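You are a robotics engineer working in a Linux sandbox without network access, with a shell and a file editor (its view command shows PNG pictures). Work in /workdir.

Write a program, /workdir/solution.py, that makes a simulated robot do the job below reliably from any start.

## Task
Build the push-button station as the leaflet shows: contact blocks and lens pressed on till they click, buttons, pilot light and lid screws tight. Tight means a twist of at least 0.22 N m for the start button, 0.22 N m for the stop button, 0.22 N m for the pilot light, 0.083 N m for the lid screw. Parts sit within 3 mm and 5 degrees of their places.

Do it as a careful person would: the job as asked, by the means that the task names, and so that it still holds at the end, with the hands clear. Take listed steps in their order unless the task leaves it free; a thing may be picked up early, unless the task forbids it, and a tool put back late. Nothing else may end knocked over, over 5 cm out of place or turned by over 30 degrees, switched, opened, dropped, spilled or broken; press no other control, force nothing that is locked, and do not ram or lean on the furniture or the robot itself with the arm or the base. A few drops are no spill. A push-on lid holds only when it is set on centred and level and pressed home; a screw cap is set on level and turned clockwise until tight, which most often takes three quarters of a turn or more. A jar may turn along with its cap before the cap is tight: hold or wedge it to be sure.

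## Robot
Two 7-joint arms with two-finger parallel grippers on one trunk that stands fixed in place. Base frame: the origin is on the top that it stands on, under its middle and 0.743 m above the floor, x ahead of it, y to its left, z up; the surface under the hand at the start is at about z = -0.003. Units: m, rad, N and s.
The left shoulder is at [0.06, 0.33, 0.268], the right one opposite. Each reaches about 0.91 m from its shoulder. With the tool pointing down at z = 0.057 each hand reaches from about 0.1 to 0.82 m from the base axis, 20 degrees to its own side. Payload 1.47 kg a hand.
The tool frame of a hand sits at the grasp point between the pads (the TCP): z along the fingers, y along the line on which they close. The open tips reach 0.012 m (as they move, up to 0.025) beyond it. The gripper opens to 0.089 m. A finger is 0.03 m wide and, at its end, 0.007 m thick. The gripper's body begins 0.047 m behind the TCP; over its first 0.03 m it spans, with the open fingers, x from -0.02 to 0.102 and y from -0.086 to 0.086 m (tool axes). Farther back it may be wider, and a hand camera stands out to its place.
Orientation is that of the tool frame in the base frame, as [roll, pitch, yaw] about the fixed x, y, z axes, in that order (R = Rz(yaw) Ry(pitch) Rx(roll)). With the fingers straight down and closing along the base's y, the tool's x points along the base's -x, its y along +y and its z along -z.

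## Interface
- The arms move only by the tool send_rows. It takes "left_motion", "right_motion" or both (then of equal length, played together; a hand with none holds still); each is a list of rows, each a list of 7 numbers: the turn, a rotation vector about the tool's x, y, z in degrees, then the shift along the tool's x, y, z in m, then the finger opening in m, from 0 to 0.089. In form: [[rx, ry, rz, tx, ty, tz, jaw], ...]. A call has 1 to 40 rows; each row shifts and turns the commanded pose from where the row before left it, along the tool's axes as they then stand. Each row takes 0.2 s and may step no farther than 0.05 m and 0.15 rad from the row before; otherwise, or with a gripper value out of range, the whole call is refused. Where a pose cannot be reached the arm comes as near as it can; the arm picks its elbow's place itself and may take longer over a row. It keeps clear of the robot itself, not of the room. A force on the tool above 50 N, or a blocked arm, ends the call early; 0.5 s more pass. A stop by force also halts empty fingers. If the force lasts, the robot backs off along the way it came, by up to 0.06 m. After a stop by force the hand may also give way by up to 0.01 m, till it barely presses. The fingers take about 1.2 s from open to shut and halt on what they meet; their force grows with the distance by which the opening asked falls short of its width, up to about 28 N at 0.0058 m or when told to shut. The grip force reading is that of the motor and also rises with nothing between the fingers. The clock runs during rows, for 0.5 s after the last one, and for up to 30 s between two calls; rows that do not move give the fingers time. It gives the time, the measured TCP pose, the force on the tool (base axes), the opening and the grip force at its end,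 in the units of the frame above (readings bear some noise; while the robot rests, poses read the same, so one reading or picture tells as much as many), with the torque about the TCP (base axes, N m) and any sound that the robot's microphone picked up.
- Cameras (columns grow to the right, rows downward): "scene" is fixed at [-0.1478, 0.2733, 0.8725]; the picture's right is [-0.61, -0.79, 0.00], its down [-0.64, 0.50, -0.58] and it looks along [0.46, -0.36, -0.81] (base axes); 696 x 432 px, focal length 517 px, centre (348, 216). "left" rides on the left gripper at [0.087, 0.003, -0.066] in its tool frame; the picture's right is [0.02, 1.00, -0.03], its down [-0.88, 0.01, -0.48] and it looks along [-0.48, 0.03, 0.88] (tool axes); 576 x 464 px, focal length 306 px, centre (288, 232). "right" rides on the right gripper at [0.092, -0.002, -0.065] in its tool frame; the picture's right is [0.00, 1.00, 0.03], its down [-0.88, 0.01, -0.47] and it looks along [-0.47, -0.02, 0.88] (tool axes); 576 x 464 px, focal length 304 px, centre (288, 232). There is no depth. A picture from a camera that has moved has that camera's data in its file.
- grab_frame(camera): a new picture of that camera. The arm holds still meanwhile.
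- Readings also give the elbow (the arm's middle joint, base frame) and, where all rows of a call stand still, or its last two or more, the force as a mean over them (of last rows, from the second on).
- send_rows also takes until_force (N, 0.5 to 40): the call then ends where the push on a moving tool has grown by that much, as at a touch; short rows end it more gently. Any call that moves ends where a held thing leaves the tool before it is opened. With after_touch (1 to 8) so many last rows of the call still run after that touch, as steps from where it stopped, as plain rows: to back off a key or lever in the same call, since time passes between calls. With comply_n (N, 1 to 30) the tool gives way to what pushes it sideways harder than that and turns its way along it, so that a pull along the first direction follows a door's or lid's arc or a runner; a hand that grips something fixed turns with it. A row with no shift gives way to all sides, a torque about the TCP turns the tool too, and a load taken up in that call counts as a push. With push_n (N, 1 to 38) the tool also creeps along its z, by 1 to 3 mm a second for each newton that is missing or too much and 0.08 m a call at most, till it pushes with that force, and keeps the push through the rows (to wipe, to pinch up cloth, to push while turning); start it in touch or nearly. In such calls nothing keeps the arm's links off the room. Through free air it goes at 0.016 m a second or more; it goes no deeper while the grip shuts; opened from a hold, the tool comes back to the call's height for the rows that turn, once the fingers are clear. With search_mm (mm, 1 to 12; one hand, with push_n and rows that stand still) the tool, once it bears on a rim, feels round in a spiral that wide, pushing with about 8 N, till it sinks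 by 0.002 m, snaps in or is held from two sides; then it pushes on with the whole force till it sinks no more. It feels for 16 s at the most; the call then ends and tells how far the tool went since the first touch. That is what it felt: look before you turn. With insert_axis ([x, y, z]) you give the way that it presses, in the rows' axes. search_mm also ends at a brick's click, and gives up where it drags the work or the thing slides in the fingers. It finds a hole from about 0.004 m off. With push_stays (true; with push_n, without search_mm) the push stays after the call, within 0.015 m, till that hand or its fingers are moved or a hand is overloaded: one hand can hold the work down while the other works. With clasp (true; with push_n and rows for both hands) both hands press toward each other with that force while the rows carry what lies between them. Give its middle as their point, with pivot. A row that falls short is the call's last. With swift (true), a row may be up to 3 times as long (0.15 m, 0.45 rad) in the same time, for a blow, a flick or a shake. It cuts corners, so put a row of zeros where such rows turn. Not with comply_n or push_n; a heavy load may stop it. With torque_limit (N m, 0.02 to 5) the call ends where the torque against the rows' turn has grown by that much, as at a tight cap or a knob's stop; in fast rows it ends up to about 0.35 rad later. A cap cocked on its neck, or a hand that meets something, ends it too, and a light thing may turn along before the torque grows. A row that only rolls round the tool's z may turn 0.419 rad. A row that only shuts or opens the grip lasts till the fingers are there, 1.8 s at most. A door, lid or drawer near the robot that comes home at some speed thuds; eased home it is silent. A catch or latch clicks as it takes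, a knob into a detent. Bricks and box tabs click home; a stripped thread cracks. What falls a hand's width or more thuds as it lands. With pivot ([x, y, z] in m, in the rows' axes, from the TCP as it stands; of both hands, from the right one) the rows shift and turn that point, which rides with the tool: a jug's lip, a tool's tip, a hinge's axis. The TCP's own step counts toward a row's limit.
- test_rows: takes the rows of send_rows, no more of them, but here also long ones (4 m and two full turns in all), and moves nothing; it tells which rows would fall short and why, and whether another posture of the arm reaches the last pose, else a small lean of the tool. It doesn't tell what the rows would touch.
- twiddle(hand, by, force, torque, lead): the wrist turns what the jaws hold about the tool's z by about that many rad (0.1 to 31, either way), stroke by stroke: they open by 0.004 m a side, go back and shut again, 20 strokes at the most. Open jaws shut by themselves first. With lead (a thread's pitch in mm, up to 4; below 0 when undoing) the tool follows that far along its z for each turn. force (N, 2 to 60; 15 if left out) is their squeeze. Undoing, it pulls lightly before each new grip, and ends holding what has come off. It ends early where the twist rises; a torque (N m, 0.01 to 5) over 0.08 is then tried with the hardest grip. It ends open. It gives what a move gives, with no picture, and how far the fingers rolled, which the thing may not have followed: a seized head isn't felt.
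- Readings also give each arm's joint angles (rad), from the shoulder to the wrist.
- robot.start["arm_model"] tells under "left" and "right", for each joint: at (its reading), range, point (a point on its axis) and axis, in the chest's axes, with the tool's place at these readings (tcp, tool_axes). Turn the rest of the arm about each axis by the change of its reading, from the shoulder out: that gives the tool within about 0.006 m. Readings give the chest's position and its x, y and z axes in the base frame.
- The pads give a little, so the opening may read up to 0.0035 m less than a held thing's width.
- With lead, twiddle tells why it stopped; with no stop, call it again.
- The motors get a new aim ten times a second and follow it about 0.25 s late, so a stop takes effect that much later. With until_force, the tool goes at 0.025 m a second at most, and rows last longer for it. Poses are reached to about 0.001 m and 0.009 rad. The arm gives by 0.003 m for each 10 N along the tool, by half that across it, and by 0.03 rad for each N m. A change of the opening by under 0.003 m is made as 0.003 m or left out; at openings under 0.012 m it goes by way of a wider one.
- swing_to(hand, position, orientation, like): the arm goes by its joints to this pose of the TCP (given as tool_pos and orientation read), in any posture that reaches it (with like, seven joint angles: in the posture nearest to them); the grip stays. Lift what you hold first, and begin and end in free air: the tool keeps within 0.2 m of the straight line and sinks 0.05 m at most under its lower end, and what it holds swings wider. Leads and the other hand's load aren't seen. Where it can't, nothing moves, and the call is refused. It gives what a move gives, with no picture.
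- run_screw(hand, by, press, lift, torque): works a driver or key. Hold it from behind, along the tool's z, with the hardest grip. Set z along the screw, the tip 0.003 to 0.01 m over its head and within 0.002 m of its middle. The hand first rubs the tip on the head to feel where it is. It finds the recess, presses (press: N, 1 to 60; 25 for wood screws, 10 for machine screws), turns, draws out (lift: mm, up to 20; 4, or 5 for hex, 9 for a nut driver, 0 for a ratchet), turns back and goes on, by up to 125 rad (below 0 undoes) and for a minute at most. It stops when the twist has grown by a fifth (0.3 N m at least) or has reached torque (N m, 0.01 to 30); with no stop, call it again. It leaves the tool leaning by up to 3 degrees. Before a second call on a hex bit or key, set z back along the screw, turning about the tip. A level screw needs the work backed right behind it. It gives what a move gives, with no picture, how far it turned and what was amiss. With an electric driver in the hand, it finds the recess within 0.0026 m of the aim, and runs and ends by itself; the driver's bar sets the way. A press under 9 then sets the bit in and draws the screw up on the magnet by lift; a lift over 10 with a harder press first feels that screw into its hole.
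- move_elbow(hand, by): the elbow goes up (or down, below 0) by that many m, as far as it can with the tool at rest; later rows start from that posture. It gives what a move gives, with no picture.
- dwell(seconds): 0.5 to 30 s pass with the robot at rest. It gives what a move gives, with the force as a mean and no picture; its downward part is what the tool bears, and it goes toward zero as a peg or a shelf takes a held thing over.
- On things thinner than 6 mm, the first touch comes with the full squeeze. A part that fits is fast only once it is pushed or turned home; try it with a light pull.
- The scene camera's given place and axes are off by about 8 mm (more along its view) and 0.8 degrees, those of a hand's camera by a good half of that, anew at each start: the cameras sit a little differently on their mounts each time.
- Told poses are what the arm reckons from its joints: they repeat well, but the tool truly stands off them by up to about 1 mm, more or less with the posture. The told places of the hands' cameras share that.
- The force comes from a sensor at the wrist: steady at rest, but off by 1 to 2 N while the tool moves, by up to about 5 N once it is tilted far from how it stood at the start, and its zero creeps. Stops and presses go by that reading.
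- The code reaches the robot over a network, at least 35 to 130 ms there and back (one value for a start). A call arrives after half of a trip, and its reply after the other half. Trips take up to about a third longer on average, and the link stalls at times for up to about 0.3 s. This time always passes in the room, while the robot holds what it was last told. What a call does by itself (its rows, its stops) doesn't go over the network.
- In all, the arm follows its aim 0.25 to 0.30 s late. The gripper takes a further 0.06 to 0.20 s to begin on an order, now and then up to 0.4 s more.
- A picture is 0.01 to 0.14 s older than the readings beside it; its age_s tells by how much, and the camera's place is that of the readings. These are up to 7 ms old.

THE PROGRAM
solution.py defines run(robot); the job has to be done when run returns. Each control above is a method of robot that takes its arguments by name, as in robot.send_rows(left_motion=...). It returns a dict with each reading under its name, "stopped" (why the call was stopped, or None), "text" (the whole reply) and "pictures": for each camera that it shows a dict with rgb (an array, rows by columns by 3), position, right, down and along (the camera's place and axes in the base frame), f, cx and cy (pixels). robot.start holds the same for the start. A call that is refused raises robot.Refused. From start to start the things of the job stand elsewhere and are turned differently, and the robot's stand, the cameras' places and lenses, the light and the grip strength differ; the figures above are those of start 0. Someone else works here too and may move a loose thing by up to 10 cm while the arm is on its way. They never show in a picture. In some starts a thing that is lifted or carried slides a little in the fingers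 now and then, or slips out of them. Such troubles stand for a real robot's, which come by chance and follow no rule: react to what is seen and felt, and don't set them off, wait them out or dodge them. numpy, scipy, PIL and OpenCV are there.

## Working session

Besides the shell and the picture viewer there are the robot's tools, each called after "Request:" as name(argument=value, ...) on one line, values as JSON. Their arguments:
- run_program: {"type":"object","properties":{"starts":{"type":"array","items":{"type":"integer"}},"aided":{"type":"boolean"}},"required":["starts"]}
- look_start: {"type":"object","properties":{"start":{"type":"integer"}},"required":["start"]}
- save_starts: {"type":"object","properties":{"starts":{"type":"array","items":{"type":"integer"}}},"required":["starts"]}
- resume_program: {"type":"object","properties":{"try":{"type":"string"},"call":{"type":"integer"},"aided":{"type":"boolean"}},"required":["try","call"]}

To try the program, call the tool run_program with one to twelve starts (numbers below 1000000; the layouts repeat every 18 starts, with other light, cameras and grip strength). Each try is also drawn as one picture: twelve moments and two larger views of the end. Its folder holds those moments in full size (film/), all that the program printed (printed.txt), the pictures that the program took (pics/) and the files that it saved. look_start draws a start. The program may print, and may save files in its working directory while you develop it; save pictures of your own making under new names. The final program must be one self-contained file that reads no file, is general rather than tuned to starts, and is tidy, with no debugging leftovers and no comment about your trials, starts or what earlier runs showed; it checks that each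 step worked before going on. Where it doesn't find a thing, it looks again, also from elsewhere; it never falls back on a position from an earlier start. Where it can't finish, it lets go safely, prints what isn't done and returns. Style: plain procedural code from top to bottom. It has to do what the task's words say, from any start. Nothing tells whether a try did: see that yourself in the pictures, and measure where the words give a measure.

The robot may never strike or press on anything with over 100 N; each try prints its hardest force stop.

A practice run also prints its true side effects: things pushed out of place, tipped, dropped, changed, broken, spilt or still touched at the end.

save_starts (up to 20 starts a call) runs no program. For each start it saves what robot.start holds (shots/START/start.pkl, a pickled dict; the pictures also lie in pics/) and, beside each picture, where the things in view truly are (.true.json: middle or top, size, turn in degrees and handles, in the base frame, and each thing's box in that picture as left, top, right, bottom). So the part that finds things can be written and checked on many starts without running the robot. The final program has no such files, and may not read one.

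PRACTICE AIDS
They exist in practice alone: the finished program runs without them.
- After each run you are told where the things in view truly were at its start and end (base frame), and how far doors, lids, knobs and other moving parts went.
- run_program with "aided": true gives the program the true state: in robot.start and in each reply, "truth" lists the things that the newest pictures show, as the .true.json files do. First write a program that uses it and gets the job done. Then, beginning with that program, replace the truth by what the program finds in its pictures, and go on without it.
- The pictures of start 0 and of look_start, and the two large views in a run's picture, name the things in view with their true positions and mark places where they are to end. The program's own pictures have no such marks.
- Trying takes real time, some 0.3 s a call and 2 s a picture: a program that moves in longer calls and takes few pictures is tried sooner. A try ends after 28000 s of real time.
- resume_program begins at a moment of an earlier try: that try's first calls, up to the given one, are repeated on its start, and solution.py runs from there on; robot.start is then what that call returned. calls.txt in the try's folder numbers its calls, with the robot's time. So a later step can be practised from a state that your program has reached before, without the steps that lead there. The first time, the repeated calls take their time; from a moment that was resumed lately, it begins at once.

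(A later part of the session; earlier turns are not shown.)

```bash
cd /workdir && cat src/p1*.py src/p2*.py
```

```text
"""Builds the push-button station of the leaflet with two arms and their hand cameras."""
import itertools

import cv2
import numpy as np
from scipy.spatial.transform import Rotation

MM = 0.001
EX, EY, EZ = np.eye(3)
HANDS = ("left", "right")
COLOURS = ("table", "red", "green", "blue", "white", "black", "yellow", "amber", "wood", "metal", "bright", "any")
HUES = {"red": (-35, 25, 0.4), "amber": (-80, -36, 0.45), "yellow": (-100, -66, 0.5), "green": (-175, -115, 0.35),
        "blue": (90, 150, 0.3), "wood": (-90, -20, 0.25)}
OPEN = 0.089
CELL, MAP_CORNER, MAP_SIZE = 0.002, np.array([-0.15, -0.9]), (640, 900)
LAYERS = np.r_[0:0.06:0.005, 0.06:0.32:0.015]
ON_TABLE = (0.01, 0.01, 0.0003, 0.003, 0.003, 0.3)
LOOSE = (0.01, 0.01, 0.01, 0.2, 0.2, 0.3)

# The leaflet's steps: each part with its seat in the base's frame, in mm.
STEPS = ([(f"{colour} block", 26 * k - 65, 4, 3.6) for k, colour in enumerate("green green red red white blue".split())],
         [("black grommet", -98.5, -9, 7), ("white grommet", 98.5, -9, 7)],
         [("lid", 0, 0, 24.1)],
         [("green plate", -52, 4, 58), ("red plate", 0, 4, 58), ("white plate", 52, 4, 58)],
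         [("start button", -52, 4, 48.7), ("pilot button", 52, 4, 48.7)],
         [("stop button", 0, 4, 48.7)],
         [("screw", -90, 19, 44), ("screw", 90, 19, 44)],
         [("lens", 52, 4, 73.9)])
# Per family, in mm over the seat: where a part first meets the station, where it rests once it is in, and
# the highest rest that still counts as in; then how far up the part the fingertips stay, and its symmetry.
FITS = {"block": (7.4, 3.5, 5.6, 24, 180), "grommet": (17, 0, 2.5, 11, 180), "lid": (31, 0, 2.3, 10, 360),
        "plate": (2.5, 0, 1.5, 0.9, 360), "button": (13.3, 5.3, 8.5, 16, 30), "screw": (14, 10.5, 11.5, 7, 15),
        "lens": (8, 4, 6, 2, 30)}
S = {}


def need(condition, complaint):
    if not condition:
        raise RuntimeError(complaint)


# ---------------------------------------------------------------- geometry

def unit(v):
    v = np.asarray(v, float)
    return v / (np.linalg.norm(v, axis=-1, keepdims=True) + 1e-12)


def norm(v):
    return np.linalg.norm(v, axis=-1)


def vec(x, y, z):
    return np.array([x, y, z], float)


def spin(vector):
    return Rotation.from_rotvec(vector).as_matrix()


def turn(axis, degrees):
    return spin(unit(axis) * np.radians(degrees))


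def rotvec(R):
    return Rotation.from_matrix(R).as_rotvec()


def angle_between(a, b):
    return np.degrees(np.arccos(np.clip(unit(a) @ unit(b), -1, 1)))


def heading(v):
    return np.degrees(np.arctan2(v[1], v[0]))


def pointing_down(azimuth, lean=0.0):
    """Tool axes with the camera's side toward the azimuth; a positive lean raises the camera."""
    return turn(EZ, azimuth) @ np.diag([1.0, -1.0, -1.0]) @ turn(EY, lean)


def spiral(k):
    """The k-th of a row of level offsets that spreads evenly from the middle."""
    return turn(EZ, 137.5 * k)[:2, 0] * np.sqrt(k)


def lattice(axes, spans, step):
    ticks = [np.arange(-(span // step), span // step + 1) * step for span in spans]
    return np.stack(np.meshgrid(*ticks), -1).reshape(-1, len(spans)) @ np.array(axes)


# ---------------------------------------------------------------- shapes, in mm
# A piece has convex solids (planes), edge samples and skin samples. An edge sample holds its
# point, its tangent, the normals of the two faces that meet there and a flag for edges seen
# only as an outline. A skin sample holds its point, its normal and its colour.

def edge_line(a, b, n1, n2, smooth=0, gap=1.5):
    a, b = np.asarray(a, float), np.asarray(b, float)
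    count = int(np.clip(round(norm(b - a) / gap), 2, 50))
    at = (np.arange(count)[:, None] + 0.5) / count
    return np.hstack([a + at * (b - a), np.tile(np.r_[unit(b - a), n1, n2, smooth], (count, 1))])


def spread(low, high, gap=3.5):
    count = int(np.ceil(abs(high - low) / gap))
    return low + (high - low) * (np.arange(count) + 0.5) / max(count, 1)


def box(x0, x1, y0, y1, z0, z1, colour="any", fillet=0.0):
    ends = np.array([sorted((x0, x1)), sorted((y0, y1)), sorted((z0, z1))], float)
    axes = np.eye(3)
    planes = [np.r_[axes[i] * (2 * k - 1), ends[i, k] * (2 * k - 1) - 0.3 * fillet] for i in range(3) for k in (0, 1)]
    edges, skin = [], []
    for i in range(3):
        j, k = (i + 1) % 3, (i + 2) % 3
        face = np.stack(np.meshgrid(spread(*ends[j]), spread(*ends[k])), -1).reshape(-1, 2) @ axes[[j, k]]
        for u in (0, 1):
            tail = np.r_[axes[i] * (2 * u - 1), COLOURS.index(colour)]
            skin.append(np.c_[face + axes[i] * ends[i, u], np.tile(tail, (len(face), 1))])
        for u, v in ((0, 0), (0, 1), (1, 0), (1, 1)):
            n1, n2 = axes[j] * (2 * u - 1), axes[k] * (2 * v - 1)
            corner = axes[j] * ends[j, u] + axes[k] * ends[k, v] - fillet * (n1 + n2)
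            a, b = corner + axes[i] * (ends[i, 0] + fillet), corner + axes[i] * (ends[i, 1] - fillet)
            fan = [n1 * np.cos(w) + n2 * np.sin(w) for w in np.linspace(0, np.pi / 2, 4 if fillet else 2)]
            for m1, m2 in zip(fan, fan[1:]):
                edges.append(edge_line(a + fillet * unit(m1 + m2), b + fillet * unit(m1 + m2), m1, m2, fillet > 0))
    return [np.array(planes)], np.vstack(edges), np.vstack(skin)


def ring(radius, centre, normal=EZ):
    """A circle drawn on a flat face, such as the rim of a hole."""
    u = unit(np.cross(normal, EY if abs(normal[1]) < 0.5 else EX))
    v = np.cross(normal, u)
    a = np.linspace(0, 2 * np.pi, 16 if radius < 5 else 48, endpoint=False)[:, None]
    out, along = np.cos(a) * u + np.sin(a) * v, np.cos(a) * v - np.sin(a) * u
    edges = np.hstack([centre + radius * out, along, np.tile(np.r_[normal, normal, 0], (len(a), 1))])
    return [], edges, np.zeros((0, 7))


def lathe(profile, colour="any", x=0.0, y=0.0, square=0.0, oval=0.0):
    """A turned body; the profile lists (radius, height) from the foot's rim to the top's rim."""
    path = np.array([(0, profile[0][1])] + list(profile) + [(0, profile[-1][1])], float)
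    step = np.diff(path, axis=0)
    slope = unit(np.c_[step[:, 1], -step[:, 0]])
    count = 24 if path[:, 0].max() < 5 else 48
    a = np.linspace(0, 2 * np.pi, count, endpoint=False)
    out = np.c_[np.cos(a), np.sin(a), 0 * a] * (1 - square * np.cos(4 * a) + oval * np.cos(2 * a))[:, None]
    centre, along = vec(x, y, 0), unit(np.roll(out, -1, axis=0) - np.roll(out, 1, axis=0))
    normals = [np.cross(along, EZ) * n[0] + EZ * n[1] for n in slope]
    solids, edges, skin = [], [], []
    for i, n in enumerate(normals):
        for share in spread(0, 1, 3 / norm(step[i])):
            r, z = path[i] + share * step[i]
            skin.append(np.c_[centre + out * r + EZ * z, n, 0 * a + COLOURS.index(colour)][::2 if r > 6 else 4])
        foot, top = (centre + out * r + EZ * z for r, z in path[i:i + 2])
        if i > 0:
            edges.append(np.c_[foot, along, normals[i - 1], n, 0 * a + (slope[i - 1] @ slope[i] > 0.75)])
        if step[i, 1] > 0:
            n1, n2 = (unit(n + np.roll(n, k, axis=0)) for k in (1, -1))
            edges += [edge_line(foot[k], top[k], n1[k], n2[k], 1) for k in range(count)]
            sides = np.c_[n, np.sum(n * foot, 1) - 0.02 * path[i, 0]][::count // 12]
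            solids.append(np.vstack([sides, np.r_[EZ, path[i + 1, 1]], np.r_[-EZ, -path[i, 1]]]))
    return solids, np.vstack(edges), np.vstack(skin)


def moved(piece, shift):
    solids, edges, skin = piece
    return ([np.c_[solid[:, :3], solid[:, 3] + solid[:, :3] @ shift] for solid in solids],
            *(np.c_[rows[:, :3] + shift, rows[:, 3:]] for rows in (edges, skin)))


def join(pieces, spots=()):
    """Joins pieces into a shape in metres; spots of (centre, radius, colour) repaint its skin."""
    solids = [solid for piece in pieces for solid in piece[0]]
    edges, skin = (np.vstack([piece[k] for piece in pieces]) for k in (1, 2))
    shape = {"planes": np.vstack(solids) * [1, 1, 1, MM], "first": np.cumsum([0] + [len(s) for s in solids[:-1]])}
    for a, b in ((6, 9), (9, 6)):
        edges = edges[~inside(shape, (edges[:, :3] + 0.1 * edges[:, a:a + 3] - 0.02 * edges[:, b:b + 3]) * MM)]
    skin = skin[~inside(shape, (skin[:, :3] + 0.5 * skin[:, 3:6]) * MM)]
    for centre, radius, colour in spots:
        skin[norm(skin[:, :3] - centre) < radius, 6] = COLOURS.index(colour)
    shape.update(P=edges[:, :3] * MM, T=edges[:, 3:6], A=edges[:, 6:9], B=edges[:, 9:12], smooth=edges[:, 12] > 0,
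                 skin=skin[:, :3] * MM, normal=skin[:, 3:6], colour=skin[:, 6].astype(int), piece=(solids, edges, skin))
    points = np.vstack([shape["P"], shape["skin"]])
    shape["cloud"] = points[np.unique(np.round(points / (1.5 * MM)), axis=0, return_index=True)[1]]
    shape["outline"] = np.vstack([points[::len(points) // 30], points[(points @ lattice(np.eye(3), [1] * 3, 1).T).argmax(0)]])
    shape["middle"] = (points.min(0) + points.max(0)) / 2
    return shape


def inside(shape, points, margin=0.0):
    height = points @ shape["planes"][:, :3].T - shape["planes"][:, 3]
    return (np.maximum.reduceat(height, shape["first"], axis=1) < margin).any(1)


def hidden(shape, points, eye, margin=-0.15 * MM):
    """Which points the shape hides from the eye; all in the shape's frame."""
    normals = shape["planes"][:, :3].T
    room = shape["planes"][:, 3] + margin - points @ normals
    rate = (eye - points) @ normals
    rate[np.abs(rate) < 1e-9] = 1e-9
    t = room / rate
    enter = np.maximum.reduceat(np.where(rate < 0, t, 0), shape["first"], axis=1)
    leave = np.minimum.reduceat(np.where(rate > 0, t, 1), shape["first"], axis=1)
    return (leave > np.maximum(enter, 0)).any(1)


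def to_world(body, points):
    return points * body.get("scale", S["scale"]) @ body["R"].T + body["t"]


def to_body(body, points):
    return (points - body["t"]) @ body["R"] / body.get("scale", S["scale"])


def middle(body):
    return to_world(body, body["shape"]["middle"])


# ---------------------------------------------------------------- the kit at scale 1
# Each part stands upright on its origin; +y is the back of the station.

def base_shape():
    pieces = [box(-100, 100, -29, 29, 0.5, 3.6, "black"), box(-100, 100, -29, -26.1, 3.6, 24, "black"),
              box(-100, 100, 26.1, 29, 3.6, 24, "black")]
    for k in (-1, 1):
        ends = (k * 100, k * 97.1)
        pieces += [box(*ends, -26.1, -18.2, 3.6, 24, "black"), box(*ends, 0.2, 26.1, 3.6, 24, "black"),
                   box(*ends, -18.2, 0.2, 3.6, 8, "black"), box(k * 84, k * 96, 13, 25, 3.6, 55, "black"),
                   ring(2, vec(k * 90, 19, 55)), box(k * 77.2, k * 87.1, -25.35, -23.2, 3.6, 28, "black")]
        pieces += [lathe([(1.4, 3.6), (1.4, 11)], "black", 26 * i - 65, 4 + k * 11) for i in range(6)]
    return join(pieces)


def lid_shape(foot=0.0, below=()):
    top = foot + 33.9
    pieces = [box(-100, 100, -29.1, 29.1, foot, top, "yellow", 2), *below] + [ring(2.5, vec(x, 19, top)) for x in (-90, 90)]
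    for x in (-52, 0, 52):
        pieces += [lathe([(12.9, top), (12.9, top + 2.5)], "yellow", x, 4), ring(10.9, vec(x, 4, top + 2.5))]
    holes = [(vec(x, 4, top + 2.5), 11.5, "any") for x in (-52, 0, 52)]
    return join(pieces, holes + [(vec(x, -29, foot + 17), 12, "any") for x in range(-50, 51, 10)])


def block_shape(colour):
    pieces = [box(-5.7, 5.7, -17.9, 17.9, 0, 33, colour), box(-2.8, 2.8, -2.8, 2.8, 33, 37, "black")]
    spots = []
    for k in (-1, 1):
        pieces += [ring(2, vec(0, k * 11, 0), -EZ), ring(3.2, vec(0, k * 11.6, 33))]
        spots += [(vec(0, k * 11, 0), 3, "any"), (vec(0, k * 11.6, 33), 4.5, "any"), (vec(0, k * 19.5, 25), 6, "any")]
    return join(pieces, spots)


def grommet_shape(colour):
    return join([box(k * 2.05, k * 6.85, -11.75, 11.75, 0, 17.3, colour, 0.4) for k in (1, -1)]
                + [box(-2.05, 2.05, -8.7, 8.7, 1, 17)])


def plate_shape(colour):
    bars = [box(*sides, 0, 4)[0][0] for sides in ((-18, -12, -12, 12), (12, 18, -12, 12), (-18, 18, 12, 16.8), (-18, 18, -31.2, -12))]
    return join([(bars, *box(-18, 18, -31.2, 16.8, 0, 4, colour)[1:]), ring(13.1, 4 * EZ)],
                [(4 * EZ, 14, "any"), (4 * EZ, 9, "table")] + [(vec(x, -24, 4), 5.5, "any") for x in range(-12, 13, 4)])


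def button_shape(collar, *head):
    return join([lathe([(10.4, 0), (10.4, 13.9)], "black"), lathe([(15.4, 13.9), (15.4, 25.2)], collar), *head])


def driver_shape():
    handle = [([(7.2, 99.8), (12.5, 106.5), (12.7, 110.6), (12.3, 126)], "red"),
              ([(12.3, 126), (15.6, 143.4), (16.3, 161.8), (16.3, 187.4)], "black"),
              ([(16.3, 187.4), (16, 196.6), (12.7, 201.7), (7.2, 204), (0.5, 205)], "red")]
    return join([lathe([(0.6, 0), (3, 6), (3, 99.8)])] + [lathe(*piece, square=0.04, oval=0.03) for piece in handle])


def kit_shapes():
    shapes = {"base": base_shape(), "lid": lid_shape(), "driver": driver_shape(),
              "box": lid_shape(24.1, [box(-100, 100, -29, 29, 0.5, 24, "black")]),
              "start button": button_shape("metal", lathe([(11.9, 25.2), (11.9, 30.1), (9.5, 31.8)], "green")),
              "pilot button": button_shape("black", lathe([(8, 25.2), (8, 32), (7.5, 33)], "white")),
              "stop button": button_shape("metal", lathe([(12, 25.2), (12, 31.8)], "black"),
                                          lathe([(19, 31.8), (19, 40.8), (13.6, 45.1), (1, 47.6)], "red")),
              "lens": join([lathe([(12, 0), (12, 11), (9.1, 13.2), (1, 15)], "amber")]),
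              "screw": join([lathe([(1.5, 0), (2.2, 1), (2.2, 14)], "metal"),
                             lathe([(4.6, 14), (4.6, 16.6), (3, 17.6)], "metal")])}
    shapes.update({f"{colour} block": block_shape(colour) for colour in ("green", "red", "white", "blue")})
    shapes.update({f"{colour} plate": plate_shape(colour) for colour in ("green", "red", "white")})
    shapes.update({f"{colour} grommet": grommet_shape(colour) for colour in ("black", "white")})
    return shapes


def grip_faces(kind, up):
    """Where the pads may bear: the closing axis, the width, and the face's half length, foot and top."""
    flats = {"base": [(EY, 58, 30, 2, 24)], "lid": [(EY, 58.2, 30, 2, 32)],
             "block": [(EX, 11.4, 17.9, 0, 33), (EY, 35.8, 5.7, 0, 33)],
             "grommet": [(EX, 14, 11, 1, 17), (EY, 23.8, 6, 1, 17)], "plate": [(EX, 36, 20, 0, 4), (EY, 48, 17, 0, 4)]}
    rounds = {"stop button": (38, 2, 31.8, 40.8), "button": (30.8, 2, 13.9, 25.2), "lens": (24, 2, 0, 11),
              "screw": (9.3, 1.5, 14, 16.6), "driver": (30.5, 4, 146, 190)}
    if family(kind) in flats:
        return flats[family(kind)]
    axes = [turn(EZ, k)[:, 0] for k in range(0, 180, 15)] if abs(up[2]) > 0.9 else [unit(np.cross(EZ, up))]
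    return [(axis, *(rounds.get(kind) or rounds[family(kind)])) for axis in axes]


def is_round(kind):
    return family(kind) in ("button", "lens", "screw", "driver")


def resting_ways(kind):
    """The turns from upright in which a part can lie on the table, the likeliest first."""
    flat, side, over = turn(EY, 90), turn(EX, 90), turn(EY, 180)
    ways = {"block": [flat, np.eye(3), side], "screw": [turn(EY, 80)], "stop button": [turn(EY, 80), np.eye(3), over],
            "button": [np.eye(3), flat, over], "grommet": [np.eye(3), flat, side], "plate": [np.eye(3), over],
            "lens": [np.eye(3), flat, over], "driver": [flat]}
    return ways.get(kind) or ways.get(family(kind), [np.eye(3)])


def family(kind):
    return kind.split()[-1]


def resting(kind, R, place):
    """A body of this kind with these axes that lies on the table with its middle over the place."""
    body = {"kind": kind, "shape": S["shapes"][kind], "R": R, "t": np.zeros(3)}
    foot = 0 if R[2, 2] > 0.999 else to_world(body, body["shape"]["cloud"])[:, 2].min()
    body["t"] = vec(*(place[:2] - middle(body)[:2]), S["table"] - foot)
    return body
```

```bash
cd /workdir && cat src/p3*.py
```

```text
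# ---------------------------------------------------------------- pictures

def pad_tip(jaw):
    """How far the pads reach beyond the tool point; the fingers swing on links."""
    return -0.0361 + np.sqrt(0.0602 ** 2 - (min(jaw, OPEN) / 2 - 0.007) ** 2)


def finger_solids(jaw):
    w, t = jaw / MM / 2, pad_tip(jaw) / MM
    return join([box(-16.5, 16.5, k * (w - 0.6), k * (w + 8), t - 45, t + 1.5) for k in (1, -1)]
                + [box(-9, 9, k * w, k * (w + 15), t - 45, t - 13) for k in (1, -1)]
                + [box(-19, 19, k * (w - 3), k * (w + 32), t - 90, t - 36) for k in (1, -1)])


def finger_body(view):
    """The sharp edges of the fingers that stand in a hand's picture."""
    w, t = view["jaw"] / MM / 2, pad_tip(view["jaw"]) / MM
    solids, edges = [], []
    for k in (1, -1):
        out, pad = k * EY, k * (w + 0.12)
        edges += [edge_line((-11, pad, t), (11, pad, t), -out, EZ, gap=0.6),
                  edge_line((-14.6, pad, t - 35), (-14.6, pad, t - 3), -out, -EX, gap=1),
                  edge_line((14.6, pad, t - 35), (14.6, pad, t - 3), -out, EX, gap=2),
                  edge_line((15.7, k * (w + 7.05), t - 13), (15.7, k * (w + 7.05), t - 1.5), out, EX, gap=0.5),
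                  edge_line((15.7, k * (w + 2.17), t - 35), (15.7, k * (w + 2.17), t - 2), -out, EX, gap=2),
                  edge_line((15.7, k * (w + 3.2), t - 0.9), (15.7, k * (w + 6.2), t - 0.9), EZ, EX, gap=0.3)]
        solids += box(-14, 14, k * (w + 0.5), k * (w + 6.5), t - 45, t - 0.8)[0]
    shape = join([(solids, np.vstack(edges), np.zeros((0, 7)))])
    return {"kind": "fingers", "shape": shape, "R": view["R"], "t": view["p"], "scale": 1.0}


def make_view(picture, hand, pose, jaw):
    """A hand's picture with its camera and the fingers that stand in it."""
    axes = spin(rotvec(np.array([picture["right"], picture["down"], picture["along"]]).T))
    view = {"rgb": np.ascontiguousarray(picture["rgb"], np.uint8), "hand": hand, "jaw": jaw, "p": pose[0], "R": pose[1],
            "f": picture["f"], "mid": np.array([picture["cx"], picture["cy"]]) - 0.5,
            "told": (np.array(picture["position"], float), axes), "fingers": finger_solids(jaw)}
    view["soft"] = cv2.GaussianBlur(view["rgb"].astype(np.float32), (0, 0), 0.6)
    set_mount(view, S["mount"][hand])
    return view


def set_mount(view, error):
    place, axes = view["told"]
    view["c"], view["C"] = place + axes @ error[:3], axes @ spin(error[3:])


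def project(view, points):
    local = (points - view["c"]) @ view["C"]
    return local[..., :2] / np.maximum(local[..., 2:], 1e-3) * view["f"] + view["mid"]


def sample(image, pixels, mode=cv2.INTER_LINEAR):
    """The image at these pixels; any number of them in any arrangement."""
    flat = pixels.reshape(-1, 2).astype(np.float32)
    grid = np.resize(flat, (len(flat) // 1024 + 1, 1024, 2))
    values = cv2.remap(image, grid, None, mode, borderMode=cv2.BORDER_REPLICATE)
    return values.reshape((-1,) + image.shape[2:])[:len(flat)].reshape(pixels.shape[:-1] + image.shape[2:])


def in_picture(view, points, border=5):
    pixels = project(view, points)
    return ((pixels > border) & (pixels < np.array(view["rgb"].shape[1::-1]) - 1 - border)).all(-1)


def unblocked(view, points, others=()):
    """Which points lie in the picture and behind neither the fingers nor the other bodies."""
    seen = in_picture(view, points)
    seen &= ~hidden(view["fingers"], (points - view["p"]) @ view["R"], (view["c"] - view["p"]) @ view["R"])
    for other in others:
        seen &= ~hidden(other["shape"], to_body(other, points), to_body(other, view["c"]), 0.3 * MM)
    return seen


def tones(view):
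    """Per pixel: red over green, blue over green and brightness, as logarithms."""
    light = np.log(cv2.GaussianBlur(view["soft"], (0, 0), 0.6) + 6)
    return np.dstack([light[..., 0] - light[..., 1], light[..., 2] - light[..., 1], light.mean(2)])


def bit(colour):
    return 1 << COLOURS.index(colour)


def paint(view):
    """Per pixel, one bit for each colour that it could be; the bare table serves as the standard."""
    if "paint" in view:
        return view["paint"]
    tone = tones(view) - np.r_[S["tint"][view["hand"]], 0].astype(np.float32)
    off_table = norm(tone[..., :2])
    tone[..., 2] -= np.median(tone[..., 2][off_table < max(0.06, np.percentile(off_table, 3))])
    a, b, light = tone[..., 0] - 0.15, tone[..., 1] - 0.04, tone[..., 2]
    strength, hue = np.hypot(a, b), np.degrees(np.arctan2(b, a))
    table = (off_table < 0.075) & (light > -0.9) & (light < 0.4)
    grey = view["soft"].mean(2)
    speck = np.abs(np.log((grey + 6) / (cv2.medianBlur(np.uint8(grey), 21) + 6.5))) > 0.11
    rules = {"table": table, "any": strength >= 0, "white": (strength < 0.19) & (light > -0.55) & ~table,
             "black": (strength < 0.2) & (light < -0.2) & ~table | (light < -1.1),
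             "metal": np.where(table, speck, strength < 0.2), "bright": (strength < 0.19) & (light > 0.15) & ~table}
    for colour, (low, high, least) in HUES.items():
        rules[colour] = (hue > low) & (hue < high) & (strength > least)
    view["paint"] = sum(mask.astype(np.uint16) * bit(colour) for colour, mask in rules.items()) * beside_fingers(view)
    return view["paint"]


def beside_fingers(view):
    height, width = view["rgb"].shape[:2]
    pixels = np.dstack(np.meshgrid(np.arange(3, width, 6), np.arange(3, height, 6))).reshape(-1, 2)
    far = np.c_[(pixels - view["mid"]) / view["f"], np.ones(len(pixels))] @ view["C"].T * 0.3 + view["c"]
    covered = hidden(view["fingers"], (far - view["p"]) @ view["R"], (view["c"] - view["p"]) @ view["R"])
    return cv2.resize(np.uint8(~covered).reshape(-1, len(range(3, width, 6))), (width, height))


# ---------------------------------------------------------------- fitting shapes to pictures

def edge_samples(body, view, others=(), outline=False, most=1500):
    """The body's edge samples that the camera sees: points, pixels and normals in the picture."""
    shape, eye = body["shape"], to_body(body, view["c"])
    ray = unit(eye - shape["P"])
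    a, b = np.sum(ray * shape["A"], 1), np.sum(ray * shape["B"], 1)
    index = np.flatnonzero(np.where(shape["smooth"] | outline, a * b < 0, np.maximum(a, b) > 0.05))
    index = index[::len(index) // most + 1]
    index = index[~hidden(shape, shape["P"][index], eye)]
    points = to_world(body, shape["P"][index])
    seen = in_picture(view, points) if body["kind"] == "fingers" else unblocked(view, points, others)
    index, points = index[seen], points[seen]
    pixels = project(view, points)
    along = unit(project(view, points + 1e-4 * shape["T"][index] @ body["R"].T) - pixels)
    return points, pixels, along[:, ::-1] * [1, -1]


def skin_samples(body, view, others=(), most=300):
    """The body's coloured skin samples that the camera sees: points, colour bits and weights."""
    shape, eye = body["shape"], to_body(body, view["c"])
    facing = np.sum(unit(eye - shape["skin"]) * shape["normal"], 1)
    index = np.flatnonzero((facing > 0.3) & (shape["colour"] != COLOURS.index("any")))
    index = index[::len(index) // most + 1]
    index = index[~hidden(shape, shape["skin"][index], eye)]
    index = index[unblocked(view, to_world(body, shape["skin"][index]), others)]
    colour = shape["colour"][index]
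    weight = facing[index] / np.sqrt(np.bincount(colour, facing[index])[colour])
    return to_world(body, shape["skin"][index]), 1 << colour, weight / (weight.sum() + 1e-9)


def colour_scores(view, skin, shifts):
    """The share of the skin samples that meet their colour after each of the shifts."""
    points, bits, weight = skin
    return (sample(paint(view), project(view, points + shifts[:, None]), cv2.INTER_NEAREST) & bits > 0) @ weight


def edge_scores(view, points, normal, shifts, blur):
    """How well the edge samples meet the picture's edges, in place and direction, after each shift."""
    if blur not in view:
        soft = cv2.GaussianBlur(view["soft"], (0, 0), blur)
        gx, gy = (cv2.Sobel(soft, cv2.CV_32F, k, 1 - k) * (blur + 0.5) / 8 for k in (1, 0))
        field = np.dstack([np.sum(gx * gx - gy * gy, 2), np.sum(2 * gx * gy, 2)])
        strength = np.sqrt(norm(field))[..., None] + 1e-6
        view[blur] = field / (strength * (strength + 12))
    field = sample(view[blur], project(view, points + shifts[:, None]))
    double = np.c_[normal[:, 0] ** 2 - normal[:, 1] ** 2, 2 * normal[:, 0] * normal[:, 1]]
    return np.maximum(np.sum(field * double, 2), -0.1).sum(1) / (len(points) + 3)


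def edge_terms(body, view, reach, others=(), outline=False):
    """Per sample: its point, the offset (px) of the nearest edge, a weight, and d(offset)/d(point)."""
    points, pixels, normal = edge_samples(body, view, others, outline)
    steps = np.arange(-2 * reach - 2, 2 * reach + 3) * 0.5
    line = pixels[:, None] + steps[:, None] * normal[:, None]
    profile = sum(sample(view["soft"], line + k * normal[:, None, ::-1] * [1, -1]) for k in (-1, 0, 1)) / 3
    slope, steps = norm(profile[:, 2:] - profile[:, :-2]), steps[2:-2]
    peak = (slope[:, 1:-1] >= slope[:, 2:]) & (slope[:, 1:-1] > slope[:, :-2])
    merit = np.sqrt(slope[:, 1:-1]) * peak / (1 + (1.5 * steps / reach) ** 2)
    best, rows = merit.argmax(1), np.arange(len(points))
    a, b, c = (slope[rows, best + k] for k in range(3))
    offset = steps[best] + 0.25 * np.clip((a - c) / np.minimum(a - 2 * b + c, -1e-6), -1, 1)
    weight = np.clip((b - 2) / 10, 0, 1) * peak.any(1) / (1 + (offset / (0.2 * reach + 0.1)) ** 2)
    local = (points - view["c"]) @ view["C"]
    rate = np.c_[normal, -np.sum(normal * local[:, :2], 1) / local[:, 2]] * (view["f"] / local[:, 2:]) @ view["C"].T
    return points, offset, weight, rate


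def refine(body, views, freedom, others=(), frame=np.eye(3), reaches=(4, 3, 2, 2, 1)):
    """A copy of the body fitted to the views; freedom is its leeway along and about the frame's axes."""
    body, stiffness, total = dict(body), np.diag(2 / np.square(freedom)), np.zeros(6)
    for reach in reaches:
        hessian, gradient, centre = stiffness.copy(), -stiffness @ total, middle(body)
        for view in views:
            points, offset, weight, rate = edge_terms(body, view, reach, others)
            jacobian = np.c_[rate @ frame, np.cross(points - centre, rate) @ frame]
            hessian += jacobian.T @ (jacobian * weight[:, None])
            gradient += jacobian.T @ (weight * offset)
        step = np.linalg.solve(hessian, gradient)
        total += step
        change = spin(frame @ step[3:])
        body["t"], body["R"] = centre + frame @ step[:3] + change @ (body["t"] - centre), change @ body["R"]
    return body


def judge(body, views, others=()):
    """From 0 to 1: how well the body's edges and colours agree with the views."""
    marks = [0.0]
    for view in views:
        weight = edge_terms(body, view, 3, others)[2]
        colour = colour_scores(view, skin_samples(body, view, others), np.zeros((1, 3)))[0]
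        marks.append(weight.sum() / (len(weight) + 3) * colour)
    return sum(marks) / max(len(views), 1)


def surround(body, views, colour):
    """The share of a thin band round the body's outline that shows this colour."""
    shares = []
    for view in views:
        mask = np.zeros(view["rgb"].shape[:2], np.uint8)
        pixels = np.clip(project(view, to_world(body, body["shape"]["cloud"])), -999, 1999)
        cv2.fillConvexPoly(mask, cv2.convexHull(np.int32(pixels + 0.5)), 1)
        band = paint(view)[cv2.dilate(mask, disc(7)) > cv2.dilate(mask, disc(4))]
        shares.append(np.sum(band & bit(colour) > 0) / (np.sum(band > 0) + 1))
    return np.mean(shares)


def best_shift(body, views, shifts, blur, others=()):
    """The shift after which the body agrees best with the views, and how well."""
    score = np.zeros(len(shifts))
    for view in views:
        points, _, normal = edge_samples(body, view, others, most=120)
        colour = colour_scores(view, skin_samples(body, view, others, 80), shifts)
        score += (edge_scores(view, points, normal, shifts, blur) + 0.3) * colour
    return shifts[score.argmax()], score.max()


def rough_mount(hand, views):
    """Finds the camera's true seat from where its own fingers stand in the pictures."""
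    error = np.zeros(6)
    for span, step, blur in ((0.012, 0.001, 2.0), (0.0015, 0.0003, 1.0)):
        shifts = lattice(np.diag([1, 1, 1.6]), [span] * 3, step)
        score = 0
        for view in views:
            set_mount(view, error)
            points, _, normal = edge_samples(finger_body(view), view, most=200)
            score = score + edge_scores(view, points, normal, -shifts @ view["C"].T, blur)
        error[:3] += shifts[score.argmax()]
    S["mount"][hand] = error


def fine_mount(hand, views, bodies, reaches=(4, 4, 3, 3, 3, 2, 2, 2, 1, 1)):
    """Fits the camera's seat, the kit's scale and the poses of upright bodies to the hand's views."""
    size, views = 7 + 4 * len(bodies), [view for view in views if view["hand"] == hand]
    fingers = [finger_body(view) for view in views]
    for reach in reaches:
        hessian, gradient = np.diag([1e4] * 6 + [10.0] * (size - 6)), np.zeros(size)
        for view, own in zip(views, fingers):
            for k, body in enumerate(bodies + [own]):
                points, offset, weight, rate = edge_terms(body, view, reach)
                jacobian = np.zeros((len(points), size))
                jacobian[:, :6] = -np.c_[rate @ view["C"], np.cross(points - view["c"], rate) @ view["C"]]
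                if body is not own:
                    arm = points - body["t"]
                    jacobian[:, 6] = np.sum(rate * arm, 1) / S["scale"]
                    jacobian[:, 7 + 4 * k:11 + 4 * k] = np.c_[rate, np.cross(arm, rate)[:, 2]]
                hessian += jacobian.T @ (jacobian * weight[:, None])
                gradient += jacobian.T @ (weight * offset)
        step = np.linalg.solve(hessian, gradient)
        S["mount"][hand], S["scale"] = S["mount"][hand] + step[:6], S["scale"] + step[6]
        for body, change in zip(bodies, step[7:].reshape(-1, 4)):
            body["t"], body["R"] = body["t"] + change[:3], spin(EZ * change[3]) @ body["R"]
        for view in views:
            set_mount(view, S["mount"][hand])
```

```bash
cd /workdir && cat dev/sub.py && cat dev/off.py && cat dev/hooks_task.py && cat dev/full.py && cat mk.sh sb.sh lg.sh lq.sh dry.sh
```

```text
def sub(f,a,b):
    import glob
    f=glob.glob('/workdir/src/%s*'%f)[0] if len(f)==2 else f
    s=open(f).read(); assert s.count(a)==1,(f,a,s.count(a)); open(f,'w').write(s.replace(a,b))
def redef(name,new):
    """replace a top-level function in whichever source file has it"""
    import glob,re
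    for f in glob.glob('/workdir/src/p*.py'):
        s=open(f).read(); m=re.search(r'^def %s\(.*?(?=^(?:def |# ---|[A-Z_]+ = )|\Z)'%name,s,re.S|re.M)
        if m:
            tail='\n\n' if m.end()<len(s) else ''
            open(f,'w').write(s[:m.start()]+(new.strip('\n')+'\n'+tail if new.strip() else '')+s[m.end():]); return
    raise KeyError(name)
import pickle,glob,os,sys,time
for f in ('p1_geom','p2_parts','p3_vision','p4_motion','p5_survey','p6_handle','p7_task'):
    exec(compile(open('/workdir/src/%s.py'%f).read(),f,'exec'))
class Rb: pass
def load_run(d,start=None):
    r=Rb(); r.start=pickle.load(open(start or d+'/start.pkl','rb')); begin(r)
    vs=[]
    for f in sorted(glob.glob(d+'/v*.pkl')):
        v=make_view(*pickle.load(open(f,'rb'))); v['name']=f[-8:-4]
        t=f[:-9]+'t'+f[-8:]
        if os.path.exists(t): v['truth']=pickle.load(open(t,'rb'))
        vs.append(v)
    return vs
RUNS={0:'/workdir/runs/007_start0',**{k:'/workdir/runs/009_start%d'%k for k in (1,2,3,4,5,6,7,11,12,13,14,17)}}
def sheet(ims,name,W=1400):
    rows=[[]]
    for im in ims:
        im=im[:,:W]
        if im.ndim==2: im=np.dstack([im]*3)
        if sum(i.shape[1] for i in rows[-1])+im.shape[1]>W: rows.append([])
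        rows[-1].append(im)
    out=[]
    for r in rows:
        H=max(i.shape[0] for i in r); r=np.hstack([cv2.copyMakeBorder(i,0,H-i.shape[0],0,0,0) for i in r]); out.append(cv2.copyMakeBorder(r,0,0,0,W-r.shape[1],0))
    cv2.imwrite('/workdir/v/'+name+'.png',np.vstack(out)[:,:,::-1])
def load_ck(path):
    d=pickle.load(open(path,'rb')); d.pop('N'); S.update(d); S['shapes']=kit_shapes()
    for p in S['parts']: p['shape']=S['shapes'][p['kind']]
def mm(v): return np.round(np.asarray(v)*1000,1).tolist()
def getv(d,n): return make_view(*pickle.load(open('%s/v%04d.pkl'%(d,n),'rb')))
def overlay(v,bodies,zoom=1,centre=None,half=None,others=(),gamma=0.7):
    im=(255*(v['rgb']/255.)**gamma).astype(np.uint8)
    x0=y0=0
    if centre is not None:
        c=project(v,np.array(centre)); x0,y0=int(np.clip(c[0]-half,0,576-2*half)),int(np.clip(c[1]-half,0,464-2*half)); im=im[y0:y0+2*half,x0:x0+2*half]
    im=cv2.resize(im,None,fx=zoom,fy=zoom,interpolation=cv2.INTER_CUBIC)
    for b in bodies:
        _,px,_=edge_samples(b,v,[o for o in others if o is not b])
        for u in (px-[x0,y0]+0.5)*zoom-0.5:
            u=np.round(u).astype(int)
            if 0<=u[0]<im.shape[1] and 0<=u[1]<im.shape[0]: im[u[1],u[0]]=(0,255,255)
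    return im
def rdir(k): return '/workdir/runs/%s_start%d'%('034' if 1<=k<=9 else '035',k)
NAMES={'button box base':'base','button box lid':'lid','cable grommet':'black grommet','blanking grommet':'white grommet','pilot light':'pilot button','amber lens':'lens','lid screw':'screw','red screwdriver':'driver'}
def truths(k):
    out={}
    for f in sorted(glob.glob(rdir(k)+'/t*.pkl')):
        for t in pickle.load(open(f,'rb')):
            t['kind']=NAMES.get(t['name'],t['name'].replace('contact ','').replace('legend ','')); out[(t['name'],round(t['centre'][0],2),round(t['centre'][1],2))]=t
    return list(out.values())
def load(k,ck='survey'):
    d=rdir(k); load_ck(d+'/ck_%s.pkl'%ck); N=pickle.load(open(d+'/ck_survey.pkl','rb'))['N']
    ns=sorted(int(f[-8:-4]) for f in glob.glob(d+'/v*.pkl')); vs=[]
    for n in ns: v=getv(d,n); v['n']=n; vs.append(v)
    return [v for v in vs if v['n']<=N],[v for v in vs if v['n']>N]

def load_new(k):
    """old survey checkpoint -> new structure"""
    S.clear(); r=Rb(); r.Refused=KeyError; r.start=pickle.load(open(rdir(k)+'/start.pkl','rb')); begin(r); P=S['parts']; sh=S['shapes']
    vs,cl=load(k); old=S['parts']; S['parts']=P; S['shapes']=sh
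    for p in P:
        for o in old:
            if o['kind']==p['kind'] and not o.get('used') and o['t'] is not None: o['used']=1; p.update(t=o['t'],R=o['R'],mark=o['mark']); break
    return vs,cl
_s=open('/workdir/dev/hooks_log.py').read(); _N=[0]
exec(_s[_s.index('class _P'):_s.index('def mm(')])
def log(*a): pass
def ck(run,n): restore(None,'/workdir/runs/%s/ck_%s.gz'%(run,n))
def gv(run,n): return getv('/workdir/runs/'+run,n)
def plan_pic(vs=None,z=1):
    """top view: orthophoto, fixture heights, parts"""
    im=np.zeros(MAP_SIZE[::-1]+(3,),np.float32); w=np.full(MAP_SIZE[::-1],1e-9)
    for v in vs or []:
        k=(on_map(v,beside_fingers(v),S['table'])>0)*(norm((cell_points()-v['c'])[...,:2])+0.03)**-8
        im+=np.dstack([on_map(v,v['rgb'][...,c],S['table']) for c in range(3)])*k[...,None]; w+=k
    im=np.uint8(255*(im/w[...,None]/255)**.7); F=S['fixtures']; F=F[np.argsort(F[:,2])]
    im[cell_of(F)]=cv2.applyColorMap(np.uint8(np.clip((F[:,2]-S['table'])/0.1,0,1)*255)[:,None],cv2.COLORMAP_JET)[:,0,::-1]
    f=footprints(placed()); im[f>cv2.erode(f,disc(1))]=255
    return cv2.resize(np.ascontiguousarray(im[110:690,60:440].transpose(1,0,2)[::-1,::-1]),None,fx=z,fy=z)
def snaps(run): return sorted(int(f[-8:-4]) for f in glob.glob('/workdir/runs/%s/v*.pkl'%run))
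def cks(run): return sorted(int(f.split('ck_')[1][:-3]) for f in glob.glob('/workdir/runs/%s/ck_*.gz'%run))
def ck_at(run,n): ck(run,max(k for k in cks(run) if k<=n))
def track(run,name,a=0,b=99999):
    last=None
    for n in snaps(run):
        f='/workdir/runs/%s/t%04d.pkl'%(run,n)
        if a<=n<=b and os.path.exists(f):
            c=[(mm(t['centre']),t['yaw'],t['tilt']) for t in pickle.load(open(f,'rb')) if name in t['name']]
            if c and c!=last: print(n,name,*c); last=c
def part_of(kind,i=0): return [p for p in S['parts'] if p['kind']==kind][i]
def true_body(run,n,kind,near=None):
    T=pickle.load(open('/workdir/runs/%s/t%04d.pkl'%(run,n),'rb'))
    T=[t for t in T if NAMES.get(t['name'],t['name'].replace('contact ','').replace('legend ',''))==kind]
    t=min(T,key=lambda t:0 if near is None else norm(t['centre']-near))
    b={'kind':kind,'shape':S['shapes'][kind],'R':turn(EZ,t['yaw']),'t':np.zeros(3)}; b['t']=t['centre']-middle(b); return b
def layout(k):
    restore(None,'/workdir/dev/st/ck_%d.gz'%k); S['resting']={side: spine(side, postures(side, [park_pose(side)])[0][0]) for side in HANDS}
    T=truths(k)
    for p in S['parts']:
        if (k,p['kind']) in ((1,'white grommet'),(8,'black grommet'),(0,'pilot button')):
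            t=[t for t in T if t['kind']==p['kind']][0]; p.update(resting(p['kind'],turn(EZ,t['yaw']),np.array(t['centre'])))
    if k==4: part_of('screw',1).update(resting('screw',turn(EZ,-90)@resting_ways('screw')[0],vec(.272,-.254,0)))
    S['in vain']={kind: [] for kind in S['shapes']}; map_fixtures()

def _wrap(name,before=None,after=None):
    f=globals()[name]
    def g(*a,**k):
        st=before(*a,**k) if before else None; t=time.process_time()
        r=f(*a,**k)
        if after: after(r,st,time.process_time()-t,*a,**k)
        return r
    g.__name__=name; globals()[name]=g
def _deg(R): return np.degrees(rotvec(R)).round(1).tolist()
_print=print
def print(*a): _print('[%d]'%_N[0],*a); log('!!',*a)
_wrap('convincing',after=lambda r,st,t,fit: r or note('UNCONVINCING',fit['kind'],round(fit['mark'],2)))
_wrap('refit',lambda p,v:dict(p),lambda r,st,t,p,v:note('refit',p['kind'],mm(p['t']-st['t']),_deg(p['R']@st['R'].T)[2],round(p['mark'],2)))
_wrap('fit_in_hand',lambda h,p,v:dict(p),lambda r,st,t,h,p,v:note('inhand',p['kind'],mm((middle(p)-middle(st))@tool(h)[1]),_deg(p['in hand'][1]@st['in hand'][1].T),round(judge(p,[v]),2)))
_wrap('next_carry',after=lambda r,st,t,p,*a:note('plancpu %.1f'%t))
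_wrap('take',lambda p,pl,*a:note('take',p['kind'],round(pl[0],2),*([pl[1],mm(middle(p)),'grip',mm(pl[2]['p']),'w',mm(pl[2]['width']),'lean',round(angle_between(grip_pose(p,pl[2])[1][:,2],-EZ)),round(angle_between(grip_pose(pl[3],pl[2])[1][:,2],-EZ)),'to',pl[3].get('yaw',mm(pl[3]['t']))] if pl[1] else [])))
_wrap('over_seat',after=lambda r,st,t,p,b=None:note('over',p['kind'],r.round(1).tolist(),'seen' if b else ''))
def _sw(r,st,t,p,v): note('sits',p['kind'],bool(r),len(v),round(judge(refine(seat_pose(p,0 if p['kind']!='screw' else 4),v,(2*MM,2*MM,MM,.02,.02,.03),in_sight_of(p)),v,in_sight_of(p)),2))
_wrap('sits_well',after=_sw)
_wrap('inspect',after=lambda r,st,t,k,pl,*a:r and note('inspect',k,mm(pl),round(r['mark'],2),*([mm(middle(r)),r['R'][2].round(2).tolist()] if 't' in r else []),'cpu %.1f'%t))
_wrap('brace',after=lambda r,st,t,j,*a:note('brace',S['brace']['hand'],mm(S['brace']['p']),round(S['brace']['cost'],2),r,'cpu %.1f'%t))
_wrap('wring',after=lambda r,st,t,*a:note('wring',round(r,3)))
_wrap('survey',after=lambda *a:(show_parts(),pickle.dump(S['robot'].start,open('start.pkl','wb'))))
def _att(action,*a):
    if action.__name__!='calibrate': checkpoint(str(_N[0]))
    log('==',action.__name__,a[0]['kind'] if a and isinstance(a[0],dict) else '','cpu %.0f'%time.process_time())
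_wrap('attempt',_att)

def _guard(f):
    def g(robot):
        try: f(robot)
        except Exception:
            import traceback; log(traceback.format_exc()); _print('CRASH')
    return g
run=_guard(run)
class _Abort(Exception): pass
_LIM={'set':6,'time':4500}; _SB=[0]
def _chk(*a):
    if time.time()-_T0>_LIM['time']: raise _Abort('time')
    if _SB[0]>=_LIM['set']: raise _Abort('setbacks')
def _cnt(r,*a): _SB[0]+=(not r)
_wrap('attempt',_chk,_cnt); _wrap('snap',lambda *a: time.time()-_T0>_LIM['time']+200 and _chk())
def _tb(r,st,t,h,p):
    note('TRUE',[(x['name'][:12],mm(x['centre']),x['yaw'],x['tilt']) for x in _TR if 'box base' in x['name'] or norm(np.array(x['centre'])-middle(p))<0.008])
_wrap('confirm_seat',after=_tb)
_LIM.update(set=10,time=9000)
#!/bin/bash
cd /workdir; cat src/p[1-9]*.py dev/hooks_log.py dev/hooks_task.py "$@" > solution.py; python -m pyflakes solution.py 2>/dev/null | head; python -c "import ast;ast.parse(open('solution.py').read())"
#!/bin/bash
# sb.sh RUN [before] : context of each setback
for n in $(grep -n '^!!' /workdir/runs/$1/log.txt | cut -d: -f1 | sed -n "${3:-1,\$}p"); do echo "--- $1 line $n"; W=${W:-210} /workdir/lg.sh $1 $((n-${2:-8})) $n | sed -E 's/ T \[[^]]*\]//; s/ [0-9.]+\/[0-9]+ / /'; done
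#!/bin/bash
# compact log view: lg.sh run [from] [to]
sed -n "${2:-1},${3:-\$}p" /workdir/runs/$1/log.txt | sed -E "s/send_rows/sr/; s/'until_force'/uf/; s/\{\} //; s/ q \[[^]]*\]//; s/np.float64//g; s/\{'position[^}]*\} //; s/ stops so far[^N]*N//; s/, /,/g" | cut -c1-${W:-230}
#!/bin/bash
W=330 /workdir/lg.sh "$@" | sed -E 's/ T \[[^]]*\]//' | grep -v -E "swing_to [lr]|^[0-9]+ [0-9./]+ sr . [0-9]+ \[[^]]*\] F \[-?0\.[0-9],-?0\.[0-9],-?0\.[0-9]\] w [0-9.]+ g [0-9.]+$" | awk '/^   # [-0-9.]+ \[/{printf "%s",$0; next}{printf "\n%s",$0}'; echo
#!/bin/bash
cd /workdir; export OMP_NUM_THREADS=1 OPENBLAS_NUM_THREADS=1
python dev/dry.py "$1" $3 > dev/a.out 2>&1 & python dev/dry.py "$2" $3 > dev/b.out 2>&1; wait; cat dev/a.out dev/b.out | grep -v '^ *$'| uniq | sed -E 's/ (block|grommet|plate|button)/_\1/g; s/green_block/Gb/g; s/red_block/Rb/g; s/white_block/Wb/g; s/blue_block/Bb/g; s/\.0,/,/g;s/\.0\]/]/g'| cut -c1-520
```

```bash
cd /workdir && cat dev/hooks_log.py && ls runs | tail -20 && df -h /workdir | tail -1 && du -sh runs
```

```text
import pickle, time
_LOG=globals().get('_LOG') or open('log.txt','w')
def log(*a): _LOG.write(' '.join(map(str,a))+'\n'); _LOG.flush()
_T0=time.time(); _command=command; _N=[0]
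def command(control, **kw):
    t=time.time(); _N[0]+=1
    try: r=_command(control, **kw)
    except S['robot'].Refused as e:
        _N[0]-=1; log('-',control,'REFUSED',str(e)[:40],mm(kw.get('position',0)),np.round(kw.get('like',0),2).tolist()); raise
    except RuntimeError as e:
        r=S['last']; log(_N[0],control,'LOST',r['stopped'],r.get('heard'),[(mm(r[h+'_tool_pos']),r[h+'_width']) for h in HANDS]); raise
    h=kw.get('hand') or ('left' if 'left_motion' in kw else 'right')
    opt={k:(np.round(v,3).tolist() if not isinstance(v,str) else v) for k,v in kw.items() if 'motion' not in k and k not in('hand','like','orientation')}
    extra=[l for l in r['text'].split('\n') if not l.startswith(('clock','left_','right_','chest','left joints allow','right joints allow','stops so far'))]
    extra=[l.replace('the force on the tool changed by as much as was asked','TOUCH').replace("; the commanded pose now lies on the row's line, as far along as the tool got",'') for l in extra]
    log(_N[0],'%.1f/%.0f'%(r['clock'],time.time()-_T0),control,h[0],len(kw.get(h+'_motion',[])),opt,np.round(np.array(r[h+'_tool_pos'])*1000,1).tolist(),'F',r[h+'_force'],'T',r[h+'_wrist_torque'],'w',r[h+'_width'],'g',r[h+'_grasp_force'],'q',np.round(r[h+'_joint angles'],2).tolist(),*extra)
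    return r
_snap=snap
def snap(hand):
    _N[0]+=1
    r = S["robot"].grab_frame(camera=hand); picture=r["pictures"][hand]
    if 'truth' in r: pickle.dump(r['truth'],open('t%04d.pkl'%_N[0],'wb')); _TR[:]=r['truth']
    args=(picture, hand, tool(hand), float(reading(hand, "width")))
    pickle.dump(args,open('v%04d.pkl'%_N[0],'wb')); log(_N[0],'snap',hand,'%.0f'%(time.time()-_T0))
    return make_view(*args)

import sys as _sys
class _P(pickle.Pickler):
    def persistent_id(self,o):
        if isinstance(o,dict):
            for k,v in S['shapes'].items():
                if v is o: return k
class _U(pickle.Unpickler):
    def persistent_load(self,k): return S['shapes'][k]
def checkpoint(name):
    import gzip
    d={k:v for k,v in S.items() if k not in ('robot','shapes','last')}
    d['N']=_N[0]; d['last']={k:v for k,v in S['last'].items() if k!='pictures'}
    with gzip.open('ck_%s.gz'%name,'wb',1) as f: _P(f).dump(d)
    log('CHECKPOINT',_N[0])
def restore(robot,path):
    import gzip
    S['shapes']=S.get('shapes') or kit_shapes(); d=_U(gzip.open(path,'rb')).load(); _N[0]=d.pop('N'); S.pop('stand',None); S.update(d); S['robot']=robot; S['aim']={}
    if robot: S['last']={**S['last'],**robot.start}
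def mm(v): return np.round(np.asarray(v)*1000,1).tolist()
def show_parts():
    log('scale',S['scale'],'table',S['table'],'wall',heading(S['wall'][0]),S['wall'][1],{h:mm(S['mount'][h]) for h in HANDS})
    for p in S['parts']: log(' ',p['kind'],None if p['t'] is None else (mm(middle(p)),round(heading(p['R'][:,1])-90),round(angle_between(p['R'][:,2],EZ)),round(p.get('mark',0),2)))
def note(*a): log('   #',*a)
_TR=[]
def truth(name): return [(t['centre'],t['yaw'],t['tilt']) for t in _TR if name in t['name']]
040_start0
040_start1
040_start13
040_start14
040_start4
040_start8
041_start0
041_start11
041_start13
041_start14
041_start8
042_start0
043_start0
043_start11
043_start13
043_start8
044_start20
044_start22
044_start24
044_start27
/dev/vda        252G  6.4G   75G   8% /
4.9G	runs
```

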